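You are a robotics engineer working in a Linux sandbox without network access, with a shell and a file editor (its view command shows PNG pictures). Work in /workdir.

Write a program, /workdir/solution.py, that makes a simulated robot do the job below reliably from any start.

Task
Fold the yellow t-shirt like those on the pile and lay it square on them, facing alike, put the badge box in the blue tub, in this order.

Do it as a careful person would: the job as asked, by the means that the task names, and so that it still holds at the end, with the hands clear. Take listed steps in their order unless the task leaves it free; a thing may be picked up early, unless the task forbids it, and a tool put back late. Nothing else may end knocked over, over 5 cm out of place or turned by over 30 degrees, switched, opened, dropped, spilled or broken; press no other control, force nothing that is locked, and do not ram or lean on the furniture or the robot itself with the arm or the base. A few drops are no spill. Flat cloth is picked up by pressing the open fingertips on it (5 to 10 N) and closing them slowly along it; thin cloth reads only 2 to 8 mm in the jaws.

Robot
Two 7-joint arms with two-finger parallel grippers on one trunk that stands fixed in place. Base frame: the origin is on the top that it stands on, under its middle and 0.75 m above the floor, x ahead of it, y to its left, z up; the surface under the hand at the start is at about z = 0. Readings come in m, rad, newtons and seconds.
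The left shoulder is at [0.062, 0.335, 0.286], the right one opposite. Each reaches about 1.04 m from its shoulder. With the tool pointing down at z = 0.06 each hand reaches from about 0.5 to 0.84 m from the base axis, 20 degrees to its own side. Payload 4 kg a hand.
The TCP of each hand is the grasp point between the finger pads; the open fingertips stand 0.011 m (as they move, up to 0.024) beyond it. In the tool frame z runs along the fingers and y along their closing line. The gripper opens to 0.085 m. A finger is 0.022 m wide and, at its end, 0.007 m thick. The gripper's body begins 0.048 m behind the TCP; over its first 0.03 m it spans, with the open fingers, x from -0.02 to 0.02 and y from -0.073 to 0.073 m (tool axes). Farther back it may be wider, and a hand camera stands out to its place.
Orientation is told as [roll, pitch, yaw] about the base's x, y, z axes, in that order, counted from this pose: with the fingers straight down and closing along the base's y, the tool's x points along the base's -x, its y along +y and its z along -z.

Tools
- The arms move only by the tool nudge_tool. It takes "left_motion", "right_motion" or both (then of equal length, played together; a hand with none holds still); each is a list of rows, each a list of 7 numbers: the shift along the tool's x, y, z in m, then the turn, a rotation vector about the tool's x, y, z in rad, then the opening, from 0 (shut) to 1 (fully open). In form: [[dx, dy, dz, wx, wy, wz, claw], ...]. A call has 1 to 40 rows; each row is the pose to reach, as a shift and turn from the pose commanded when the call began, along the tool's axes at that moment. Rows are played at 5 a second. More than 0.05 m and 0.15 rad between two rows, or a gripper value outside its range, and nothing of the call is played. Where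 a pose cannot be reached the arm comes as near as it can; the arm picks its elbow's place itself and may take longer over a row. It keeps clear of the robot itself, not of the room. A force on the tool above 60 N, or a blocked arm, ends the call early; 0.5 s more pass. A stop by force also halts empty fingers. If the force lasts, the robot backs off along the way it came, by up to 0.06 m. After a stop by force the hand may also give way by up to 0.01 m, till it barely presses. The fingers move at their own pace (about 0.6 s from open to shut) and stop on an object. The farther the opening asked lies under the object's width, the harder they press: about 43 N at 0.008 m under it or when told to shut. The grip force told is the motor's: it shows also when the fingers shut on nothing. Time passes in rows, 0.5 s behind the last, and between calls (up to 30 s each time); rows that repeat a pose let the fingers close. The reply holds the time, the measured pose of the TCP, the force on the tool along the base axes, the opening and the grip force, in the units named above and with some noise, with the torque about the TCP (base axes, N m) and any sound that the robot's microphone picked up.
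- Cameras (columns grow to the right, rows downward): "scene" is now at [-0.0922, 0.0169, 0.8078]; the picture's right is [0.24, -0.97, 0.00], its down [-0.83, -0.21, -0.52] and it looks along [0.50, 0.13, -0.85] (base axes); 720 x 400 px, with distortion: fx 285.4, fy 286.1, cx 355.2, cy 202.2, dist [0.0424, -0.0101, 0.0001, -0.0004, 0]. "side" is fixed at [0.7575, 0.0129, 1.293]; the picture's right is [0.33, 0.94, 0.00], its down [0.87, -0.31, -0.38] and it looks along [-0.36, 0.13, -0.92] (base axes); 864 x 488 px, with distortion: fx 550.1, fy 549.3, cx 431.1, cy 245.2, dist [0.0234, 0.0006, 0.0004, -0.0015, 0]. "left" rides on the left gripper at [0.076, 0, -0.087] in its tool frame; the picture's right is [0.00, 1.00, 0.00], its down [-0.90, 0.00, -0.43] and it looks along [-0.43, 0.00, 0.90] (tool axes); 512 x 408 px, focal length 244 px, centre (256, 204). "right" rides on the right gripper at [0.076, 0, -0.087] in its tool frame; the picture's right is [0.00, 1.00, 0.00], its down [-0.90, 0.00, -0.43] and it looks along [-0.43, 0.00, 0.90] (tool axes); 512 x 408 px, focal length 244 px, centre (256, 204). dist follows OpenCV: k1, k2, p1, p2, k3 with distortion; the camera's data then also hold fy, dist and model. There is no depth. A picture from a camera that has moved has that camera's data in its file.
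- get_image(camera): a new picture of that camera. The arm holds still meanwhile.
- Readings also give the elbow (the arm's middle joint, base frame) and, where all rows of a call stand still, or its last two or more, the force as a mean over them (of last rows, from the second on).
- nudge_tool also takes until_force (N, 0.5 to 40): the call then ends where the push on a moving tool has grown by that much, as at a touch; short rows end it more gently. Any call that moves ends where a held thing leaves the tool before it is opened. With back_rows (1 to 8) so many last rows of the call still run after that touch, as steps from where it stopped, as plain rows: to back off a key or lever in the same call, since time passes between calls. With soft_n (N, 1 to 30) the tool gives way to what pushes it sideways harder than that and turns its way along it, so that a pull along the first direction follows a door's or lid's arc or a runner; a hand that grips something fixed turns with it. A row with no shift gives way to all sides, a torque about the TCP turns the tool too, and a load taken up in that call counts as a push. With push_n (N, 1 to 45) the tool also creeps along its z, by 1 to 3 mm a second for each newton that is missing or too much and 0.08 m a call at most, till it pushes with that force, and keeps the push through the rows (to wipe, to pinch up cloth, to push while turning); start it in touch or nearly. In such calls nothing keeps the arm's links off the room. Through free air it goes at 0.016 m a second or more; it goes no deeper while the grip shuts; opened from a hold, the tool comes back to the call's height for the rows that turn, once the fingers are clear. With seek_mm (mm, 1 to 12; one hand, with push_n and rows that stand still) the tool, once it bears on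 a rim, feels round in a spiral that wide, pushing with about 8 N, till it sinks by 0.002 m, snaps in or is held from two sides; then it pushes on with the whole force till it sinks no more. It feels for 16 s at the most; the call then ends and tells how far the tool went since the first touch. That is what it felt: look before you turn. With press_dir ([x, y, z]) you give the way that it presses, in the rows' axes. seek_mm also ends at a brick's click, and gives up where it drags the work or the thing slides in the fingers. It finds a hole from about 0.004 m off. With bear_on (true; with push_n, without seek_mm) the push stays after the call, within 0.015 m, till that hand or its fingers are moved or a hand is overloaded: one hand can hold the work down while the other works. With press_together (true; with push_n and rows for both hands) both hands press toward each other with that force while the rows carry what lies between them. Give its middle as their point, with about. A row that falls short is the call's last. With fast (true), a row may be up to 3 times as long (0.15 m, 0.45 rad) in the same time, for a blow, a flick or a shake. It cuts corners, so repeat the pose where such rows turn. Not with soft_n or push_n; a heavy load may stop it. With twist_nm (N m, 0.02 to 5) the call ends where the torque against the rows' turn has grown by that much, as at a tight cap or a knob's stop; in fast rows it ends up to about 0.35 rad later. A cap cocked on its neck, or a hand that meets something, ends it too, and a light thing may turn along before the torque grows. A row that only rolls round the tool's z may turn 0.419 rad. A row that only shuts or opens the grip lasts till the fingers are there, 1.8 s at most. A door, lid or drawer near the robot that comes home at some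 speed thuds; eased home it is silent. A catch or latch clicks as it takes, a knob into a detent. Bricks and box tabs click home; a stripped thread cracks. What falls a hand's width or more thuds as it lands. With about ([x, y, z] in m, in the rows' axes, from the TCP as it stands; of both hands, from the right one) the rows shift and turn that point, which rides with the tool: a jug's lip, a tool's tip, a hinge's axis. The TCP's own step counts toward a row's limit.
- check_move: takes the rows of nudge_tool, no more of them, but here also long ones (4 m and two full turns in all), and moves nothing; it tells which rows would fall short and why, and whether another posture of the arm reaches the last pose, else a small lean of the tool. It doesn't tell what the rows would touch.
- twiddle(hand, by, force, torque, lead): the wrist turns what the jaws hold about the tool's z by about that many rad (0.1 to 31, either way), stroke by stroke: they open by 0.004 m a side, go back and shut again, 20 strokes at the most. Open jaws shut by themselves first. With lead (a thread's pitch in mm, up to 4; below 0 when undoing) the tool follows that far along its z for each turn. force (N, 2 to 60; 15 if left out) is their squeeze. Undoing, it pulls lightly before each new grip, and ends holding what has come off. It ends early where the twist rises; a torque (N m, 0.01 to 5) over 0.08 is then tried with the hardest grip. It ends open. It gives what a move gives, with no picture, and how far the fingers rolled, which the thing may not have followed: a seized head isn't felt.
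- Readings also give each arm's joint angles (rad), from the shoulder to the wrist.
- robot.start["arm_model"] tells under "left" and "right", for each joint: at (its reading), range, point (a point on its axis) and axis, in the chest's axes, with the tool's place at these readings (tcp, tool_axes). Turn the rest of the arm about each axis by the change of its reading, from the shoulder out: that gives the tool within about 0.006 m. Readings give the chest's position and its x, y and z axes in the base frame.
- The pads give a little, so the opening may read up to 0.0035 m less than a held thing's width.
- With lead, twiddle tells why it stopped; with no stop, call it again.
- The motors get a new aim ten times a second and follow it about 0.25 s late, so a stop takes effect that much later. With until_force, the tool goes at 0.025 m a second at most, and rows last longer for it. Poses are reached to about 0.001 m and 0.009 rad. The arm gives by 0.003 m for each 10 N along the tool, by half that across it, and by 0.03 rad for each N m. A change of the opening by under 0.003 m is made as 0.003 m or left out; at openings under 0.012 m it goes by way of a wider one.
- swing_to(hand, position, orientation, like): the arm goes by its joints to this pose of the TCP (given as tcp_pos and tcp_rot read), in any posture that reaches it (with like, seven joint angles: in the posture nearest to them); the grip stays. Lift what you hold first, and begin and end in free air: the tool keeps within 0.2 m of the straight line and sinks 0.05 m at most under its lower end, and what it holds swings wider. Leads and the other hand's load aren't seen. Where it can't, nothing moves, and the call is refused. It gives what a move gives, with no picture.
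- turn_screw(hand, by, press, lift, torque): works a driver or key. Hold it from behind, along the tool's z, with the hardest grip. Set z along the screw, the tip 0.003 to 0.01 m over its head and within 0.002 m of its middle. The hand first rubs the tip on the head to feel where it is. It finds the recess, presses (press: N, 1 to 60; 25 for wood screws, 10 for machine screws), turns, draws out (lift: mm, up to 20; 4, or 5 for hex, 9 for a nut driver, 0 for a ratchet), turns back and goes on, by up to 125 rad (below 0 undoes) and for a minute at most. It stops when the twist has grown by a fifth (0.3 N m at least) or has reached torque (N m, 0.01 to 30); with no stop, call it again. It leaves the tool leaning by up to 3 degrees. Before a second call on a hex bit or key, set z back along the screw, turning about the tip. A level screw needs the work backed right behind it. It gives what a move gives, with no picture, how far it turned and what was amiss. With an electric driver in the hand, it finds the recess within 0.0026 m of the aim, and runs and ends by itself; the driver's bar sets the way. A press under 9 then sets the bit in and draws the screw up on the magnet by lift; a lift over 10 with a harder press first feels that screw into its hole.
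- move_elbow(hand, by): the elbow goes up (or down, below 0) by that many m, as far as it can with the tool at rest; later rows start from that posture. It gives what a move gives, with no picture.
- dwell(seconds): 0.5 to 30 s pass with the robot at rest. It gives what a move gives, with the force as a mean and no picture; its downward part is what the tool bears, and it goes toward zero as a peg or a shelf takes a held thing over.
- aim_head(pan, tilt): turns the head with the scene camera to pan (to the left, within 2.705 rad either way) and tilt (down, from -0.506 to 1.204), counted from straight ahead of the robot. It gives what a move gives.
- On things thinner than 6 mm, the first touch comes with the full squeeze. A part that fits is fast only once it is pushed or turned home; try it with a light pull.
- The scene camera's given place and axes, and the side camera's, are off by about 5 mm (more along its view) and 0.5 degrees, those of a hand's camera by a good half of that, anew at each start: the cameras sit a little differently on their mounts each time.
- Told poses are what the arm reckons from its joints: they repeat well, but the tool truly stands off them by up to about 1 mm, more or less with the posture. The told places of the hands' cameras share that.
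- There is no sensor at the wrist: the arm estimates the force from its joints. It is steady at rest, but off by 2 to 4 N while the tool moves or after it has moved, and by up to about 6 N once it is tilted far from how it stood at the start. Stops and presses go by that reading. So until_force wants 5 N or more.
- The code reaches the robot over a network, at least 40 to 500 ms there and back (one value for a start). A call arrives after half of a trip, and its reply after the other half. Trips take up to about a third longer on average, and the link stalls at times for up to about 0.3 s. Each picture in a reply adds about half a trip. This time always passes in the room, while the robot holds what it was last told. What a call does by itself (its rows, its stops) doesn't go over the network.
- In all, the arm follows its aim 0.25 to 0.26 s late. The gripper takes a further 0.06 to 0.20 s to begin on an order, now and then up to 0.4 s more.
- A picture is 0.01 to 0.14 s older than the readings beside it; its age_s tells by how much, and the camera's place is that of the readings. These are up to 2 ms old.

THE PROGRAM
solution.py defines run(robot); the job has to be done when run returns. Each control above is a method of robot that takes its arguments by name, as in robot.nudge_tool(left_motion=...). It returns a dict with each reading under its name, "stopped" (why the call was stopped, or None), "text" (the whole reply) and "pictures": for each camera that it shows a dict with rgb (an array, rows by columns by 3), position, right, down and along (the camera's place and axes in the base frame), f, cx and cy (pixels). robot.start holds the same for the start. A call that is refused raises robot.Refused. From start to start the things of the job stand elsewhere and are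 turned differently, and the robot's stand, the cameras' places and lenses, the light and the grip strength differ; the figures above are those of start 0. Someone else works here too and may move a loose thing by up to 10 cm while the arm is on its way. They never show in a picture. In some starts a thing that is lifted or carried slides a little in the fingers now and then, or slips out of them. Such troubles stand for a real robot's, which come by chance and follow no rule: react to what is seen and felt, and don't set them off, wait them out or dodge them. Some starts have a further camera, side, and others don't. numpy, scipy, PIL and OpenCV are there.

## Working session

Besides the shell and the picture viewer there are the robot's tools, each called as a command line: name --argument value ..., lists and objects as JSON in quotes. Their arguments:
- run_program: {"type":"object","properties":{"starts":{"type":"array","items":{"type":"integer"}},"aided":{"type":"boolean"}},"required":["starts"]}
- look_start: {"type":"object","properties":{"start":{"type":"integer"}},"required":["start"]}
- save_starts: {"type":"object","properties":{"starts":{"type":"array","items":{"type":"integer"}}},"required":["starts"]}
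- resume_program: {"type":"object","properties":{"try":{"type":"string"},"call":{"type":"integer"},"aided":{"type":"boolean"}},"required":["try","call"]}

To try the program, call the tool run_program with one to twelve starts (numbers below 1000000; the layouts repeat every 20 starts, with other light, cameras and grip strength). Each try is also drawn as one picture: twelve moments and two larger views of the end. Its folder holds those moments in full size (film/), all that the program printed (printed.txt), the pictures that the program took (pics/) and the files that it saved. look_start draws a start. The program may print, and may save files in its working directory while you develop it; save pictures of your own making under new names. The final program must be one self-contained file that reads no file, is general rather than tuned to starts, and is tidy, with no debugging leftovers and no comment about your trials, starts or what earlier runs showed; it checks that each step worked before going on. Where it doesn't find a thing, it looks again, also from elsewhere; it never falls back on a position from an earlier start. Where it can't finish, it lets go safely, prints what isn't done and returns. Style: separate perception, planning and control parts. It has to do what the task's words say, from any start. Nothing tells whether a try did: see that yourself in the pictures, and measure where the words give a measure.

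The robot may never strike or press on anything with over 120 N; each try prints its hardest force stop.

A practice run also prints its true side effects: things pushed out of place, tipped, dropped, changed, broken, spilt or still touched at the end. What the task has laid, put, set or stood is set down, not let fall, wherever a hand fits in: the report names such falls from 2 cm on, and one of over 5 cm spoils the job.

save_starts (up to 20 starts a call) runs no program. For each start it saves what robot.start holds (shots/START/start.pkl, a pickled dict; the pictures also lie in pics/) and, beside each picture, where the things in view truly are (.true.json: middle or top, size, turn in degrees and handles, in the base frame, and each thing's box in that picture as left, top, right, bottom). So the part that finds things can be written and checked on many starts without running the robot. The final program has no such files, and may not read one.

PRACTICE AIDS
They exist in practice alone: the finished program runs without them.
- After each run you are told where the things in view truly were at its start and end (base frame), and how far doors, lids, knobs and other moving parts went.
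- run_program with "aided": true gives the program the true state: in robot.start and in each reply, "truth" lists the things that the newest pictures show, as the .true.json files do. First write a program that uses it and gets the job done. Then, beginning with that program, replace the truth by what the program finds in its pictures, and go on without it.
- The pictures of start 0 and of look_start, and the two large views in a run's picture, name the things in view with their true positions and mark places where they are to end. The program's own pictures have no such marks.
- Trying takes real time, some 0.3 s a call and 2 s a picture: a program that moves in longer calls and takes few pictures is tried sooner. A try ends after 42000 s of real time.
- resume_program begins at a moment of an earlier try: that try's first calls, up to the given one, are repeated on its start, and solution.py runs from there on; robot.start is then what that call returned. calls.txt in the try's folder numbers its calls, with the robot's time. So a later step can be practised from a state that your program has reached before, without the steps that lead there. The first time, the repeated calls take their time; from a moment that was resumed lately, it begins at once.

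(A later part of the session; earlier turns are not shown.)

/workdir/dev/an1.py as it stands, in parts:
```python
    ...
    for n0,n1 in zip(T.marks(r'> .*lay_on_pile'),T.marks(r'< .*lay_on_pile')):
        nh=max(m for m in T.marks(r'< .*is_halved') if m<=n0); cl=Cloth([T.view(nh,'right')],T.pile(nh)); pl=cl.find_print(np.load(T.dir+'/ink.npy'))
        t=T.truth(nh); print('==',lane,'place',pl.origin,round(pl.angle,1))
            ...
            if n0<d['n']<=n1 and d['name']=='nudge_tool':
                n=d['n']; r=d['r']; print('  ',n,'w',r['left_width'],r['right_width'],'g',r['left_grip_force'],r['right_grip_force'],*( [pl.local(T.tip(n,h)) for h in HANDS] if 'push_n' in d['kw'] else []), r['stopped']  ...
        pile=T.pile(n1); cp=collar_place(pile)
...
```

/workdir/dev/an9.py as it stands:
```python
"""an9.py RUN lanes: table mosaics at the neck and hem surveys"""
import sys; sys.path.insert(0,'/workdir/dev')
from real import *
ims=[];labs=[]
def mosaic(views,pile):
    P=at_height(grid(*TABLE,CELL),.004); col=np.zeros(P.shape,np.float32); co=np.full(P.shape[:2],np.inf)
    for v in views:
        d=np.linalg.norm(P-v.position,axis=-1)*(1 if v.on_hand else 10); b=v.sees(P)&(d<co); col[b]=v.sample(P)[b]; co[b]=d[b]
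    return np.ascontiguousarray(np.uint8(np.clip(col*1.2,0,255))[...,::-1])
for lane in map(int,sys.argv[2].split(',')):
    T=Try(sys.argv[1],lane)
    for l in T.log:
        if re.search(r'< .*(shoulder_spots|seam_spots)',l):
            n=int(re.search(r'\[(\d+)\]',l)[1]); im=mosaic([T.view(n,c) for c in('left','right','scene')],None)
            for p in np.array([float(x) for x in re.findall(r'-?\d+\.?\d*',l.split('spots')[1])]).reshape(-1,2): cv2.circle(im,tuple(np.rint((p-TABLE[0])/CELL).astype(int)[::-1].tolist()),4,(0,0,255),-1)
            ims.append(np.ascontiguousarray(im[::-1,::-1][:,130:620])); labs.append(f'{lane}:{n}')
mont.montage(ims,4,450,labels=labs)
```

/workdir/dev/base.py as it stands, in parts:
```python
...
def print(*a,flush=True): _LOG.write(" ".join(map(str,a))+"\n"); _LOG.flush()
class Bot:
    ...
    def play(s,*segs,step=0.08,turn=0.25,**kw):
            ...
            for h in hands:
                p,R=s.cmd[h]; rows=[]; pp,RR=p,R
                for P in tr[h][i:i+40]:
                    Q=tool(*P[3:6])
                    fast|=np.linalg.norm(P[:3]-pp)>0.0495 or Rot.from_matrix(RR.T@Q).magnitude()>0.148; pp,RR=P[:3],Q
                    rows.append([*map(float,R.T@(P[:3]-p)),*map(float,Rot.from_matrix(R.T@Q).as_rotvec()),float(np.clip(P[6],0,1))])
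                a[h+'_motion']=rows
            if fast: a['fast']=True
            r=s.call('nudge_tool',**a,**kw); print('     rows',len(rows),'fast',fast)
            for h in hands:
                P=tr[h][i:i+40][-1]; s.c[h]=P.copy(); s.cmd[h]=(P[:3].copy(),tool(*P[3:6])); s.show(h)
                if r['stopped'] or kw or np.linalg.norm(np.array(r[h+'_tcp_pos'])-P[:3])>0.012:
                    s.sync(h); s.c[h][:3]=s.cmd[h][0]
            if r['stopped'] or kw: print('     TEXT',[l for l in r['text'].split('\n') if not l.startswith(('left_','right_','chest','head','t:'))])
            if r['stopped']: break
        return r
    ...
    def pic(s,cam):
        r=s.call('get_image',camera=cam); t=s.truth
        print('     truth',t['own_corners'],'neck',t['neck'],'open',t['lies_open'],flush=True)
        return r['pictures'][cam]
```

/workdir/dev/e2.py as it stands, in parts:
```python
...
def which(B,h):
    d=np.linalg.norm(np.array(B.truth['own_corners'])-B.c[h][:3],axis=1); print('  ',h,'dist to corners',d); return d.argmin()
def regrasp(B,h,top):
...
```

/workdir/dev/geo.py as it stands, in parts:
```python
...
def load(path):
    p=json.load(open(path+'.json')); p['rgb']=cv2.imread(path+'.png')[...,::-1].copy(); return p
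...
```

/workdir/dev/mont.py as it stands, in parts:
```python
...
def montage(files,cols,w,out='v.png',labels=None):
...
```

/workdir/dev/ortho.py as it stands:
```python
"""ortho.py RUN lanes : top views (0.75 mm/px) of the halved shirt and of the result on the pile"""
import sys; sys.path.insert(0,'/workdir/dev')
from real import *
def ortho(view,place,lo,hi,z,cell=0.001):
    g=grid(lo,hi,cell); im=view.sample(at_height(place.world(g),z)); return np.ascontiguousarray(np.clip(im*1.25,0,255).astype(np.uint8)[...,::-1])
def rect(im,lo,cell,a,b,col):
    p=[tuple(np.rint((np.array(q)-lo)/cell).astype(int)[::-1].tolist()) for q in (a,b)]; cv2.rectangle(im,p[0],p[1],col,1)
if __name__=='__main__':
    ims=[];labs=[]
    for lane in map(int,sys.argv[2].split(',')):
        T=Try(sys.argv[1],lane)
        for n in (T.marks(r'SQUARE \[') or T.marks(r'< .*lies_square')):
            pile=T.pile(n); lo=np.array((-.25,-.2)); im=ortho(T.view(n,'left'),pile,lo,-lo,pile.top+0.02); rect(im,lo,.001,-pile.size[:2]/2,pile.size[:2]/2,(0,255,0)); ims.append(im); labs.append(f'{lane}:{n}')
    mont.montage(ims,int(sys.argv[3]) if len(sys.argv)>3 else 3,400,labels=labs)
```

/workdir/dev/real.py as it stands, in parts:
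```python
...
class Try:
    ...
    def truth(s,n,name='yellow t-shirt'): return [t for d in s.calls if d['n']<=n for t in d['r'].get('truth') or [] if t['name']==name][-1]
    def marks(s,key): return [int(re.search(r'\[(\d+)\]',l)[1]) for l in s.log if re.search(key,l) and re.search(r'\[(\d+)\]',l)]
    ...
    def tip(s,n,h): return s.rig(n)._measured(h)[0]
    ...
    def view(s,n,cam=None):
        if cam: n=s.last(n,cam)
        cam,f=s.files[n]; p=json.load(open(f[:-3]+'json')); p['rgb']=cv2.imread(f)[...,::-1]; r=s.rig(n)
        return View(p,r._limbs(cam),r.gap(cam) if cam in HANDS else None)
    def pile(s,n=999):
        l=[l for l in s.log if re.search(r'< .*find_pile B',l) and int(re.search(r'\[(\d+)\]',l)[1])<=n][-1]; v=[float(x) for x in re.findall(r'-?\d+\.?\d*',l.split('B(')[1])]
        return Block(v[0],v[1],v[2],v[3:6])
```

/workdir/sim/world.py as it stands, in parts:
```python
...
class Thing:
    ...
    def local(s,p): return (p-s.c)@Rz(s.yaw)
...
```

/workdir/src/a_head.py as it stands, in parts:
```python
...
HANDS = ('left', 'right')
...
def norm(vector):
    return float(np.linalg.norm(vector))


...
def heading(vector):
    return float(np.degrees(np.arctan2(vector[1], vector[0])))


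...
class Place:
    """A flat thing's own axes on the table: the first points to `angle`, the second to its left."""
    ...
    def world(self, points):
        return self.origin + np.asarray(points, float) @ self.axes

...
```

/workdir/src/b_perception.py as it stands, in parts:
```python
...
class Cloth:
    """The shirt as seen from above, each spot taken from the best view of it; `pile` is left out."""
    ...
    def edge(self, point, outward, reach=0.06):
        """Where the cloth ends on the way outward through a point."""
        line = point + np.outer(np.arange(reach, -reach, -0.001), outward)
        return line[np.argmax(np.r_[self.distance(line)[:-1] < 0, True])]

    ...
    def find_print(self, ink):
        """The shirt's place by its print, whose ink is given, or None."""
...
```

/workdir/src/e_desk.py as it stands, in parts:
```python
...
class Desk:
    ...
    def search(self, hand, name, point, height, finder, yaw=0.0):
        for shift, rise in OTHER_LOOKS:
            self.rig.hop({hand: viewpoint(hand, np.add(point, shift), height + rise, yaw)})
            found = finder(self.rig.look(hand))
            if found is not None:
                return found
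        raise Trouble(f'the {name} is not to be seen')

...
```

```bash
cd /workdir; python3 dev/an9.py 014 5,6,7,8,9; cp sim/v.png sim/v1.png; cat > dev/an10.py <<'E'
"""an10.py RUN lanes: spread and halved geometry against truth, with top views of the halved shirt"""
import sys; sys.path.insert(0,'/workdir/dev')
from real import *
from ortho import ortho,rect
ims=[];labs=[]
for lane in map(int,sys.argv[2].split(',')):
    T=Try(sys.argv[1],lane); ink=np.load(T.dir+'/ink.npy')
    for ns in T.marks(r'< .*seam_spots'):
        t=T.truth(ns); oc=np.array(t['own_corners']); nk=np.array(t['neck'])
        hem=Place(*(oc[0,:2]+oc[1,:2])/2,heading(oc[0]-oc[1])); 
        l=[l for l in T.log if re.search(rf'< \[{ns}\].*seam_spots',l)][0]
        sp=np.array([float(x) for x in re.findall(r'-?\d+\.?\d*',l.split('spots')[1])]).reshape(-1,2)
        print('==',lane,ns,'hem width',round(norm(oc[0]-oc[1]),3),'angle',round(hem.angle,1),'neck in hem axes',hem.local(nk),'sleeves',hem.local(oc[2:]).ravel(),'z',oc[:,2],'top',t['top_z'])
        print('   spots in hem axes',hem.local(sp).ravel(), 'dist to corners',[round(min(norm(s-c[:2]) for c in oc[:2]),3) for s in sp])
        for d in T.calls:
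            if ns<d['n']<ns+14 and d['name']=='nudge_tool': r=d['r']; print('    ',d['n'],'w',r['left_width'],r['right_width'],*( [hem.local(T.tip(d['n'],h)) for h in HANDS] if 'push_n' in d['kw'] else []),r['stopped'] or '', end=';')
        print()
        nh=[m for m in T.marks(r'< .*is_halved') if m>ns]
        if not nh: continue
        nh=nh[0]; v=T.view(nh,'right'); cl=Cloth([v],T.pile(nh)); pl=cl.find_print(ink); t=T.truth(nh); oc=np.array(t['own_corners'])
        print('   halved: place',pl.origin,round(pl.angle,1),'hem',pl.local(oc[:2]).ravel(),'sleeves',pl.local(oc[2:]).ravel(),'neck',pl.local(np.array(t['neck'])),'top',t['top_z'])
        print('   fold v at u=-.2..+.2',np.array([pl.local(cl.edge(pl.world((u,.36)),pl.axes[1],.1))[1] for u in np.linspace(-.2,.2,9)]))
        lo=np.array((-.4,-.05)); im=ortho(v,pl,lo,(.4,.45),.004)
        for c in pl.local(oc): cv2.circle(im,tuple(np.rint((c-lo)/.001).astype(int)[::-1].tolist()),6,(0,0,255),-1)
        rect(im,lo,.001,(-.1425,0),(.1425,.361),(0,255,0)); ims.append(np.ascontiguousarray(np.rot90(im,-1))); labs.append(f'{lane}:{nh}')
mont.montage(ims,3,640,labels=labs)
E
python3 dev/an10.py 014 5,6,7,8,9
```

```text
== 5 75 hem width 0.477 angle -90.2 neck in hem axes [ 0.004 -0.509] sleeves [-0.225 -0.462  0.265 -0.452] z [0.003 0.005 0.001 0.004] top 0.037
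   spots in hem axes [ 0.228 -0.322 -0.205 -0.327] dist to corners [0.322, 0.329]
     76 w 0.0455 0.0451 ;     77 w 0.0084 0.0077 [-0.203 -0.326] [ 0.228 -0.32 ] ;     80 w 0.0035 0.0035 ;     83 w 0.0035 0.0035 ;     84 w 0.0385 0.0385 ;     86 w 0.0851 0.0851 ;     88 w 0.0851 0.0851 ;
   halved: place [ 0.464 -0.154] -4.8 hem [ 0.25   0.133 -0.211  0.045] sleeves [-0.268  0.159  0.266  0.179] neck [-0.001  0.012] top 0.035
   fold v at u=-.2..+.2 [0.349 0.351 0.357 0.361 0.367 0.37  0.372 0.378 0.38 ]
== 6 89 hem width 0.419 angle -91.1 neck in hem axes [-0.027 -0.563] sleeves [-0.221 -0.496  0.234 -0.48 ] z [0.01  0.005 0.001 0.001] top 0.065
   spots in hem axes [ 0.208 -0.313 -0.207 -0.325] dist to corners [0.313, 0.325]
     90 w 0.0459 0.0456 ;     91 w 0.0084 0.0036 [-0.205 -0.323] [ 0.209 -0.313] ;     94 w 0.0048 0.0036 ;     95 w 0.0048 0.0036 ;     96 w 0.0045 0.0031 ;     99 w 0.0045 0.0031 ;     100 w 0.0392 0.0384 ;     102 w 0.0851 0.0851 ;
   halved: place [ 0.447 -0.142] -4.5 hem [ 0.25   0.108 -0.221  0.033] sleeves [-0.241  0.149  0.292  0.168] neck [0.002 0.009] top 0.032
   fold v at u=-.2..+.2 [0.35  0.358 0.362 0.366 0.37  0.372 0.374 0.376 0.378]
== 7 95 hem width 0.451 angle -91.1 neck in hem axes [-0.006 -0.552] sleeves [-0.248 -0.448  0.297 -0.47 ] z [0.007 0.002 0.019 0.001] top 0.058
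   spots in hem axes [ 0.219 -0.31  -0.204 -0.308] dist to corners [0.31, 0.308]
     96 w 0.0449 0.0449 ;     97 w 0.0075 0.0075 [-0.204 -0.306] [ 0.217 -0.31 ] ;     100 w 0.0037 0.0037 ;     101 w 0.0037 0.0037 ;     102 w 0.0037 0.0037 ;     105 w 0.0037 0.0037 ;     106 w 0.0384 0.0384 ;     108 w 0.0853 0.0853 ;
   halved: place [ 0.469 -0.16 ] -1.3 hem [ 0.237  0.131 -0.231  0.107] sleeves [-0.254  0.147  0.269  0.157] neck [-0.002  0.011] top 0.032
   fold v at u=-.2..+.2 [0.378 0.38  0.381 0.382 0.383 0.386 0.389 0.392 0.387]
== 8 311 hem width 0.441 angle -102.4 neck in hem axes [-0.014 -0.417] sleeves [-0.201 -0.456  0.204 -0.462] z [0.002 0.002 0.006 0.033] top 0.051
   spots in hem axes [ 0.194 -0.302 -0.163 -0.3  ] dist to corners [0.303, 0.305]
     312 w 0.046 0.0456 ;     313 w 0.0036 0.0068 [-0.162 -0.298] [ 0.191 -0.301] ;     316 w 0.0036 0.0036 ;     317 w 0.0036 0.0036 stopped in row 5 (left hand): the force on the tool changed by as much as was asked; the commanded pose now lies on the row's line, as far along as the tool got;     318 w 0.0032 0.0036 ;     321 w 0.0032 0.0036 ;     322 w 0.0384 0.0388 ;     324 w 0.0851 0.0851 ;
   halved: place [ 0.493 -0.178] 1.9 hem [ 0.221  0.131 -0.221  0.154] sleeves [-0.228  0.165  0.215  0.14 ] neck [-0.014  0.03 ] top 0.039
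   fold v at u=-.2..+.2 [0.392 0.396 0.392 0.385 0.387 0.383 0.386 0.38  0.381]
== 9 79 hem width 0.437 angle -96.8 neck in hem axes [ 0.007 -0.547] sleeves [-0.138 -0.481  0.236 -0.464] z [ 0.002 -0.004  0.001  0.003] top 0.044
   spots in hem axes [ 0.221 -0.326 -0.187 -0.293] dist to corners [0.326, 0.295]
     80 w 0.0452 0.0456 ;     81 w 0.0024 0.0068 [-0.188 -0.292] [ 0.221 -0.326] ;     84 w 0.0024 0.0037 ;     85 w 0.0024 0.0037 ;     86 w 0.0024 0.0037 ;     89 w 0.0024 0.0037 ;     90 w 0.0371 0.0384 ;     92 w 0.0853 0.0853 ;
   halved: place [ 0.516 -0.158] 6.1 hem [ 0.186  0.062 -0.242  0.143] sleeves [-0.275  0.139  0.236  0.181] neck [-0.001  0.013] top 0.032
   fold v at u=-.2..+.2 [0.389 0.387 0.381 0.374 0.37  0.363 0.357 0.348 0.347]
```

View /workdir/sim/v1.png

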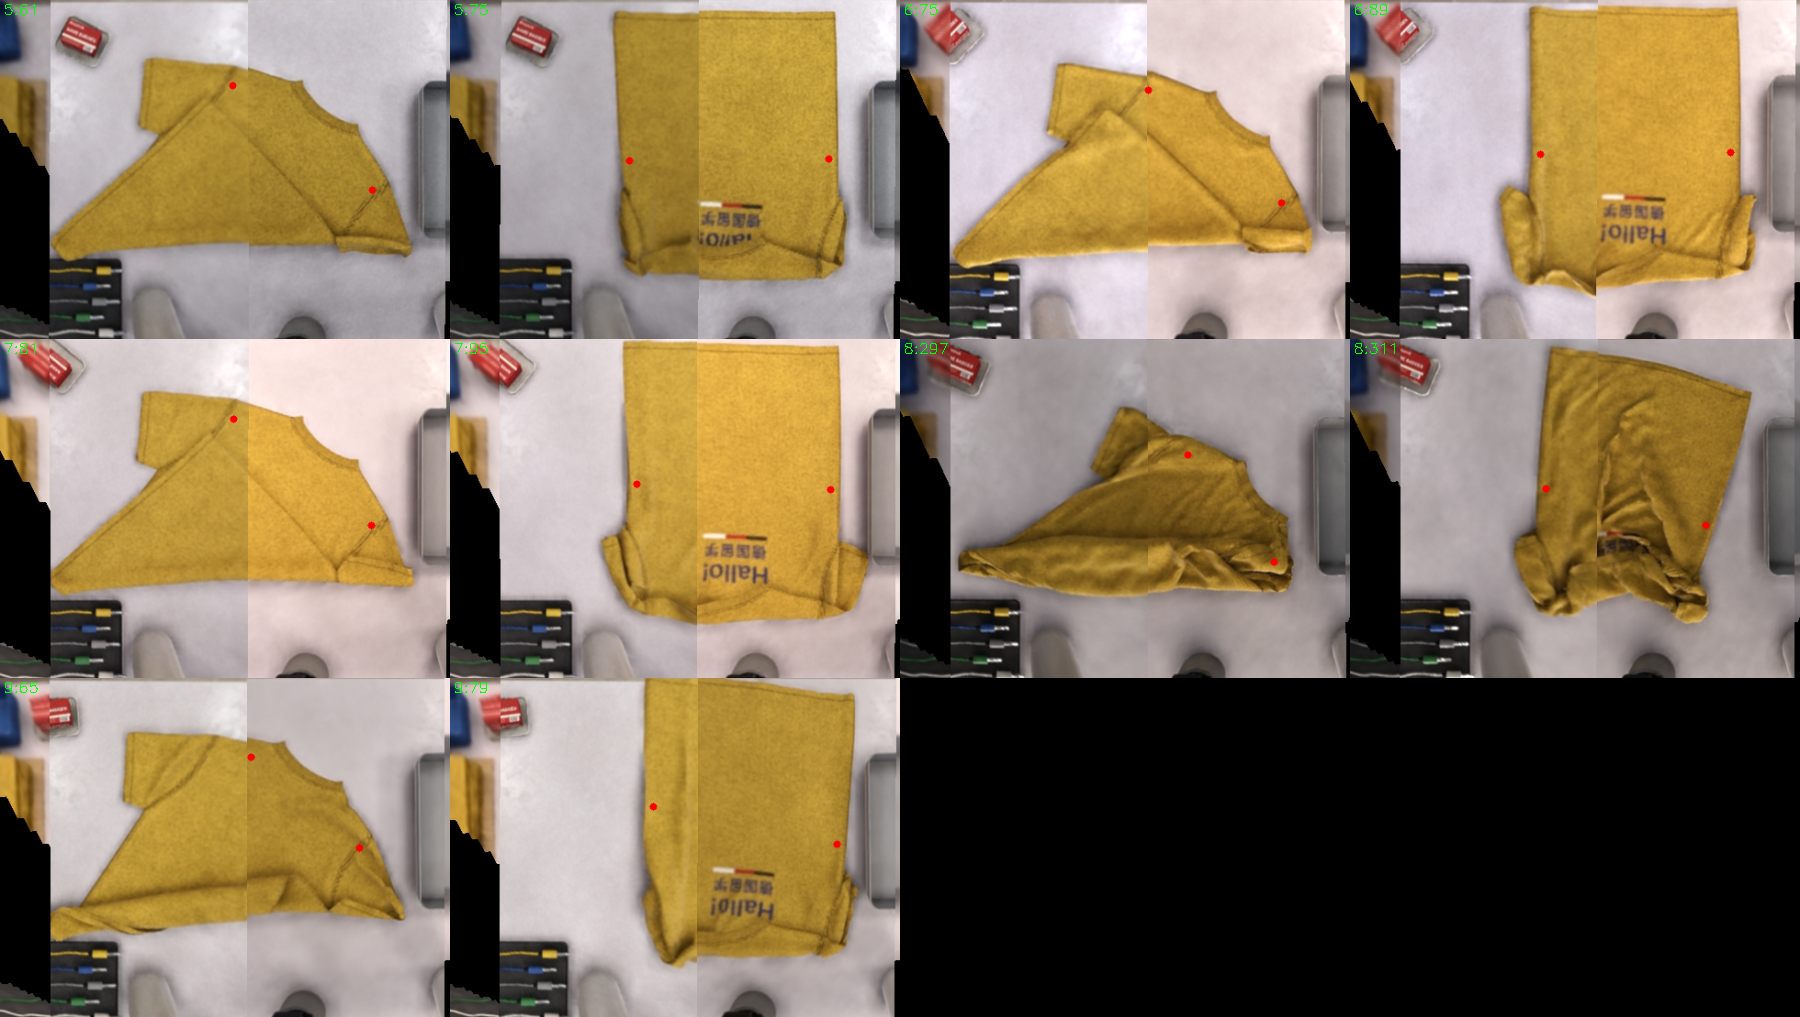

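View /workdir/sim/v.png

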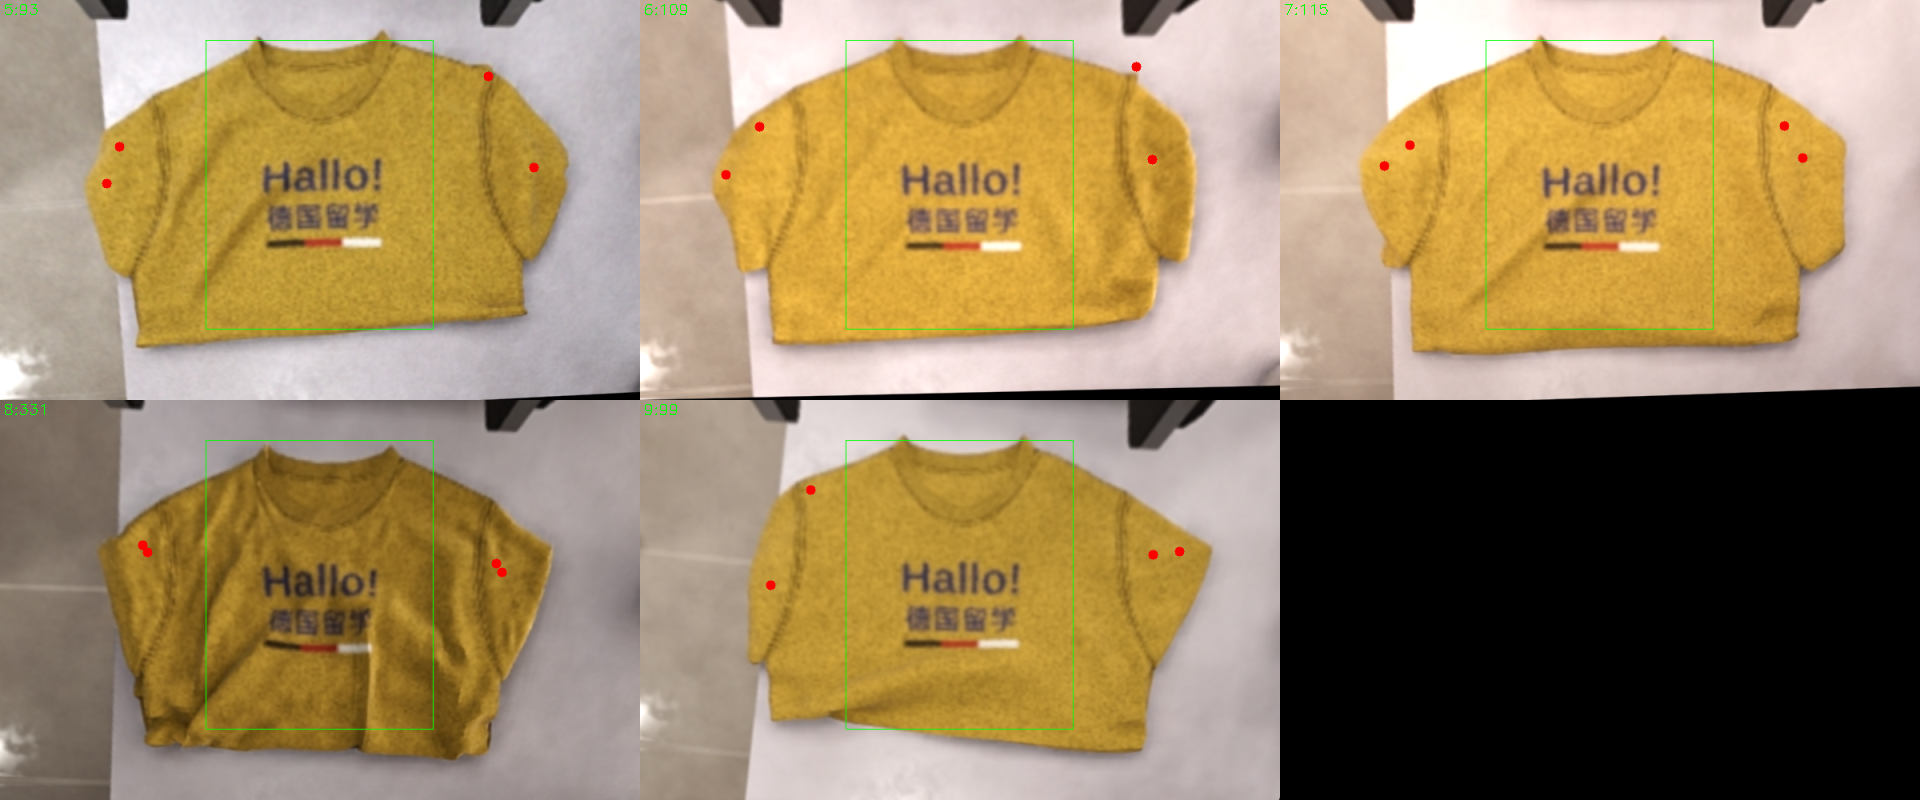

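```bash
cd /workdir; diff <(sed -n '/def fold_in_half/,/def check_on_pile/p' old/v10/f_shirt.py) <(sed -n '/def fold_in_half/,/def check_on_pile/p' src/f_shirt.py); grep -n "^FOLD_X\|^HEM\|^SIDE_FOLD\|^CROSS" old/v10/f_shirt.py old/v11/f_shirt.py;  sed -n '/def fold_in_half/,/def lay_on/p' old/v11/f_shirt.py; python3 dev/pick.py 014 4 480 'seam_spots+0:side:250,0,864,488' 'seam_spots+0:scene:300,0,720,340' 'seam_spots+0:left' 'seam_spots+0:right'
cat > /tmp/hang.py <<'E'
import sys; sys.path.insert(0,'/workdir/dev')
from real import *
for run,lanes in (('012',(12,13,14,15,16)),('013',(17,18,19,2,3)),('014',(5,6,7,8,9))):
  for lane in lanes:
    T=Try(run,lane)
    for n0,n1 in zip(T.marks(r'> .*fold_in_half'),T.marks(r'< .*fold_in_half')):
        ns=[d['n'] for d in T.calls if n0<d['n']<=n1+1 and d['name']=='get_image' and d['kw']['camera']=='side']
        if len(ns)<2: continue
        t=T.truth(ns[-2]); L,R=T.tip(ns[-2],'left'),T.tip(ns[-2],'right'); oc=np.array(t['own_corners'])
        t2=T.truth(ns[-1]); o2=np.array(t2['own_corners'])
        nl=[d['n'] for d in T.calls if n0<d['n']<=n1 and d['name']=='nudge_tool'][-2]; L2,R2=T.tip(nl,'left'),T.tip(nl,'right')
        print(run,lane,'hang: +u hem',oc[0]-R,'-u hem',oc[1]-L,'slv',oc[3]-R,oc[2]-L,'neck',np.array(t['neck'])-(L+R)/2,'| laid',(o2[0]-R2)[:2],(o2[1]-L2)[:2],(np.array(t2['neck'])-(L2+R2)/2)[:2])
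E
python3 /tmp/hang.py
```

```text
8c8
<         self.pinch(fold_line_pinches(seam_spots(cloth, place, length - CROSS_FOLD_CREEP), goal))
---
>         self.pinch(fold_line_pinches(seam_spots(cloth, place, length + 0.002), goal))
11c11,12
<         high, end = length + 0.05, COLLAR_Y + length
---
>         rig.tauten(hold, 2 * (HALF_WIDTH - EDGE_GRIP) - 0.004)
>         high, end = length + 0.05, COLLAR_Y + DRAG + length
13c14
<                   (FOLD_X, COLLAR_Y - 0.025, high, goal))
---
>                   (FOLD_X, COLLAR_Y - 0.01, high, goal))
15,16c16,17
<         rig.carry(hold, (FOLD_X, COLLAR_Y + 0.01, length - 0.015, goal), (FOLD_X, end - 0.03, 0.025, goal),
<                   (FOLD_X, end - 0.015, 0.01, goal), speed=0.25, calm=3)
---
>         rig.carry(hold, (FOLD_X, COLLAR_Y + 0.025, length - 0.015, goal), (FOLD_X, end - 0.035, 0.025, goal),
>                   (FOLD_X, end, 0.01, goal), speed=0.25, calm=3)
24,25c25,27
<         grips = np.array([(u, 2 * fold - SHIRT_LENGTH + HEM_GRIP), (u, fold - 0.025)])
<         self.pinch(fold_line_pinches(place.world(grips), pile.angle))
---
>         hem = 2 * fold + CROSS_FOLD_SLACK - SHIRT_LENGTH
>         grips = np.array([(u, hem + HEM_GRIP), (u, fold - FOLD_GRIP)])
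>         self.pinch(fold_line_pinches(place.world(grips), pile.angle), gap=DEEP_PINCH_GAP)
old/v10/f_shirt.py:8:FOLD_X, COLLAR_Y = 0.48, -0.19  # where the halved shirt's collar is laid
old/v10/f_shirt.py:9:SIDE_FOLD_SLACK = 0.003         # what a side fold's rounding takes up
old/v10/f_shirt.py:10:CROSS_FOLD_CREEP = 0.015        # how far beyond the pinched line the cross fold comes to lie
old/v10/f_shirt.py:11:HEM_GRIP = 0.06                 # how far from the hem it is pinched together with the chest
old/v11/f_shirt.py:8:FOLD_X, COLLAR_Y = 0.48, -0.195 # where the halved shirt's collar is laid
old/v11/f_shirt.py:9:SIDE_FOLD_SLACK = 0.003         # what a side fold's rounding takes up
old/v11/f_shirt.py:10:CROSS_FOLD_SLACK = 0.025        # what the cross fold's rounding takes up
old/v11/f_shirt.py:11:HEM_GRIP = 0.038                # how far from the hem it is pinched together with the chest
    def fold_in_half(self, toward):
        """Lift the spread shirt by both side seams, turn its chest to the right and lay it down chest up."""
        rig, length, goal = self.rig, self.desk.pile.size[0], 180.0 - toward
        cloth = self.survey()
        place = cloth.find_hem(toward)
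        if not place:
            raise Trouble('the hem does not lie flat')
        self.pinch(fold_line_pinches(seam_spots(cloth, place, length), goal))
        hold = Hold(rig.now)
        x, y, _, line = hold.stance
        high, end = length + 0.05, COLLAR_Y + length
        rig.carry(hold, (x, y, 0.2, line), (x, y, high, line), (FOLD_X, -0.05, high, goal),
                  (FOLD_X, COLLAR_Y - 0.025, high, goal))
        self.require(*HANDS)
        rig.carry(hold, (FOLD_X, COLLAR_Y + 0.01, length - 0.015, goal), (FOLD_X, end - 0.03, 0.025, goal),
                  (FOLD_X, end - 0.015, 0.01, goal), speed=0.25, calm=3)
        self.release(*HANDS)

    def lay_on_pile(self, cloth, place):
012 12 hang: +u hem [ 0.031  0.006 -0.313] -u hem [-0.004  0.038 -0.314] slv [ 0.018  0.002 -0.221] [-0.062 -0.002 -0.2  ] neck [-0.011 -0.013 -0.335] | laid [ 0.028 -0.289] [-0.002 -0.272] [-0.017 -0.327]
012 13 hang: +u hem [ 0.031  0.023 -0.312] -u hem [-0.02   0.01  -0.322] slv [ 0.058  0.025 -0.222] [-0.032  0.021 -0.211] neck [-0.01  -0.01  -0.329] | laid [ 0.031 -0.293] [-0.032 -0.308] [-0.013 -0.325]
012 14 hang: +u hem [ 0.044  0.068 -0.291] -u hem [ 0.007  0.042 -0.33 ] slv [ 0.042  0.009 -0.227] [-0.062  0.011 -0.2  ] neck [-0.014  0.002 -0.331] | laid [ 0.039 -0.261] [ 0.005 -0.289] [-0.014 -0.325]
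012 15 hang: +u hem [ 0.036  0.028 -0.31 ] -u hem [-0.009  0.006 -0.333] slv [ 0.053  0.026 -0.223] [-0.041  0.023 -0.21 ] neck [-0.026 -0.001 -0.323] | laid [ 0.036 -0.293] [-0.025 -0.275] [-0.027 -0.319]
012 16 hang: +u hem [ 0.014  0.031 -0.314] -u hem [-0.022  0.02  -0.318] slv [ 0.05   0.012 -0.223] [-0.048  0.013 -0.22 ] neck [-0.01  -0.007 -0.332] | laid [ 0.021 -0.283] [-0.02  -0.291] [-0.007 -0.33 ]
013 17 hang: +u hem [ 0.016  0.041 -0.292] -u hem [ 0.002  0.029 -0.303] slv [ 0.034  0.01  -0.249] [-0.04  0.02 -0.23] neck [-0.012 -0.004 -0.35 ] | laid [ 0.019 -0.251] [ 0.006 -0.263] [-0.011 -0.343]
013 18 hang: +u hem [ 0.008  0.014 -0.297] -u hem [-0.029  0.002 -0.29 ] slv [ 0.063  0.015 -0.235] [-0.049  0.008 -0.246] neck [ 0.005 -0.011 -0.351] | laid [ 0.015 -0.261] [-0.038 -0.26 ] [ 0.007 -0.348]
013 18 hang: +u hem [ 0.017 -0.007 -0.296] -u hem [-0.036  0.001 -0.294] slv [ 0.026  0.022 -0.237] [-0.066  0.029 -0.245] neck [-0.004 -0.001 -0.354] | laid [ 0.019 -0.277] [-0.047 -0.255] [-0.005 -0.35 ]
013 19 hang: +u hem [ 0.016  0.046 -0.295] -u hem [-0.011  0.027 -0.303] slv [ 0.056  0.038 -0.235] [-0.05   0.009 -0.232] neck [-0.005 -0.005 -0.344] | laid [ 0.017 -0.246] [-0.009 -0.257] [-0.001 -0.341]
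013 19 hang: +u hem [ 0.062  0.026 -0.274] -u hem [-0.025 -0.    -0.306] slv [ 0.076 -0.024 -0.249] [-0.048  0.012 -0.213] neck [-0.003 -0.006 -0.36 ] | laid [ 0.046 -0.241] [-0.023 -0.275] [-0.004 -0.342]
013 2 hang: +u hem [ 0.023  0.028 -0.298] -u hem [-0.012  0.026 -0.301] slv [ 0.03   0.035 -0.248] [-0.042  0.007 -0.236] neck [-0.019 -0.008 -0.35 ] | laid [ 0.024 -0.253] [-0.009 -0.248] [-0.016 -0.345]
013 2 hang: +u hem [ 0.05   0.059 -0.27 ] -u hem [-0.015  0.045 -0.301] slv [ 0.073  0.001 -0.241] [-0.043  0.013 -0.241] neck [-0.001  0.01  -0.362] | laid [ 0.05  -0.215] [-0.022 -0.258] [ 0.002 -0.351]
013 3 hang: +u hem [ 0.053  0.025 -0.277] -u hem [-0.018  0.023 -0.306] slv [ 0.013  0.005 -0.255] [-0.052  0.004 -0.248] neck [ 0.003  0.001 -0.36 ] | laid [ 0.056 -0.24 ] [-0.014 -0.275] [ 0.004 -0.348]
013 3 hang: +u hem [ 0.038  0.044 -0.283] -u hem [-0.001 -0.001 -0.305] slv [ 0.051  0.011 -0.255] [-0.031  0.016 -0.233] neck [-0.004  0.002 -0.349] | laid [ 0.039 -0.253] [-0.01  -0.286] [-0.    -0.341]
014 5 hang: +u hem [ 0.031  0.031 -0.297] -u hem [-0.006  0.026 -0.317] slv [ 0.049  0.004 -0.238] [-0.057  0.02  -0.212] neck [-0.017 -0.007 -0.338] | laid [ 0.027 -0.236] [-0.008 -0.285] [-0.018 -0.336]
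014 6 hang: +u hem [ 0.008  0.035 -0.3  ] -u hem [-0.02   0.001 -0.321] slv [ 0.048 -0.004 -0.247] [-0.051  0.003 -0.223] neck [-0.032 -0.011 -0.338] | laid [ 0.006 -0.255] [-0.034 -0.293] [-0.032 -0.335]
014 7 hang: +u hem [ 0.012  0.05  -0.28 ] -u hem [-0.015  0.026 -0.29 ] slv [ 0.041  0.02  -0.259] [-0.051  0.006 -0.244] neck [-0.011  0.001 -0.358] | laid [ 0.014 -0.238] [-0.021 -0.25 ] [-0.011 -0.352]
014 8 hang: +u hem [ 0.049  0.023 -0.266] -u hem [-0.022  0.031 -0.288] slv [ 0.044  0.009 -0.251] [-0.037  0.01  -0.248] neck [-0.002 -0.002 -0.367] | laid [ 0.042 -0.246] [-0.027 -0.237] [-0.002 -0.354]
014 9 hang: +u hem [-0.002  0.031 -0.306] -u hem [-0.013  0.032 -0.291] slv [ 0.038  0.032 -0.218] [-0.037 -0.004 -0.264] neck [ 0.03  -0.005 -0.353] | laid [-0.001 -0.274] [-0.004 -0.241] [ 0.033 -0.344]
```

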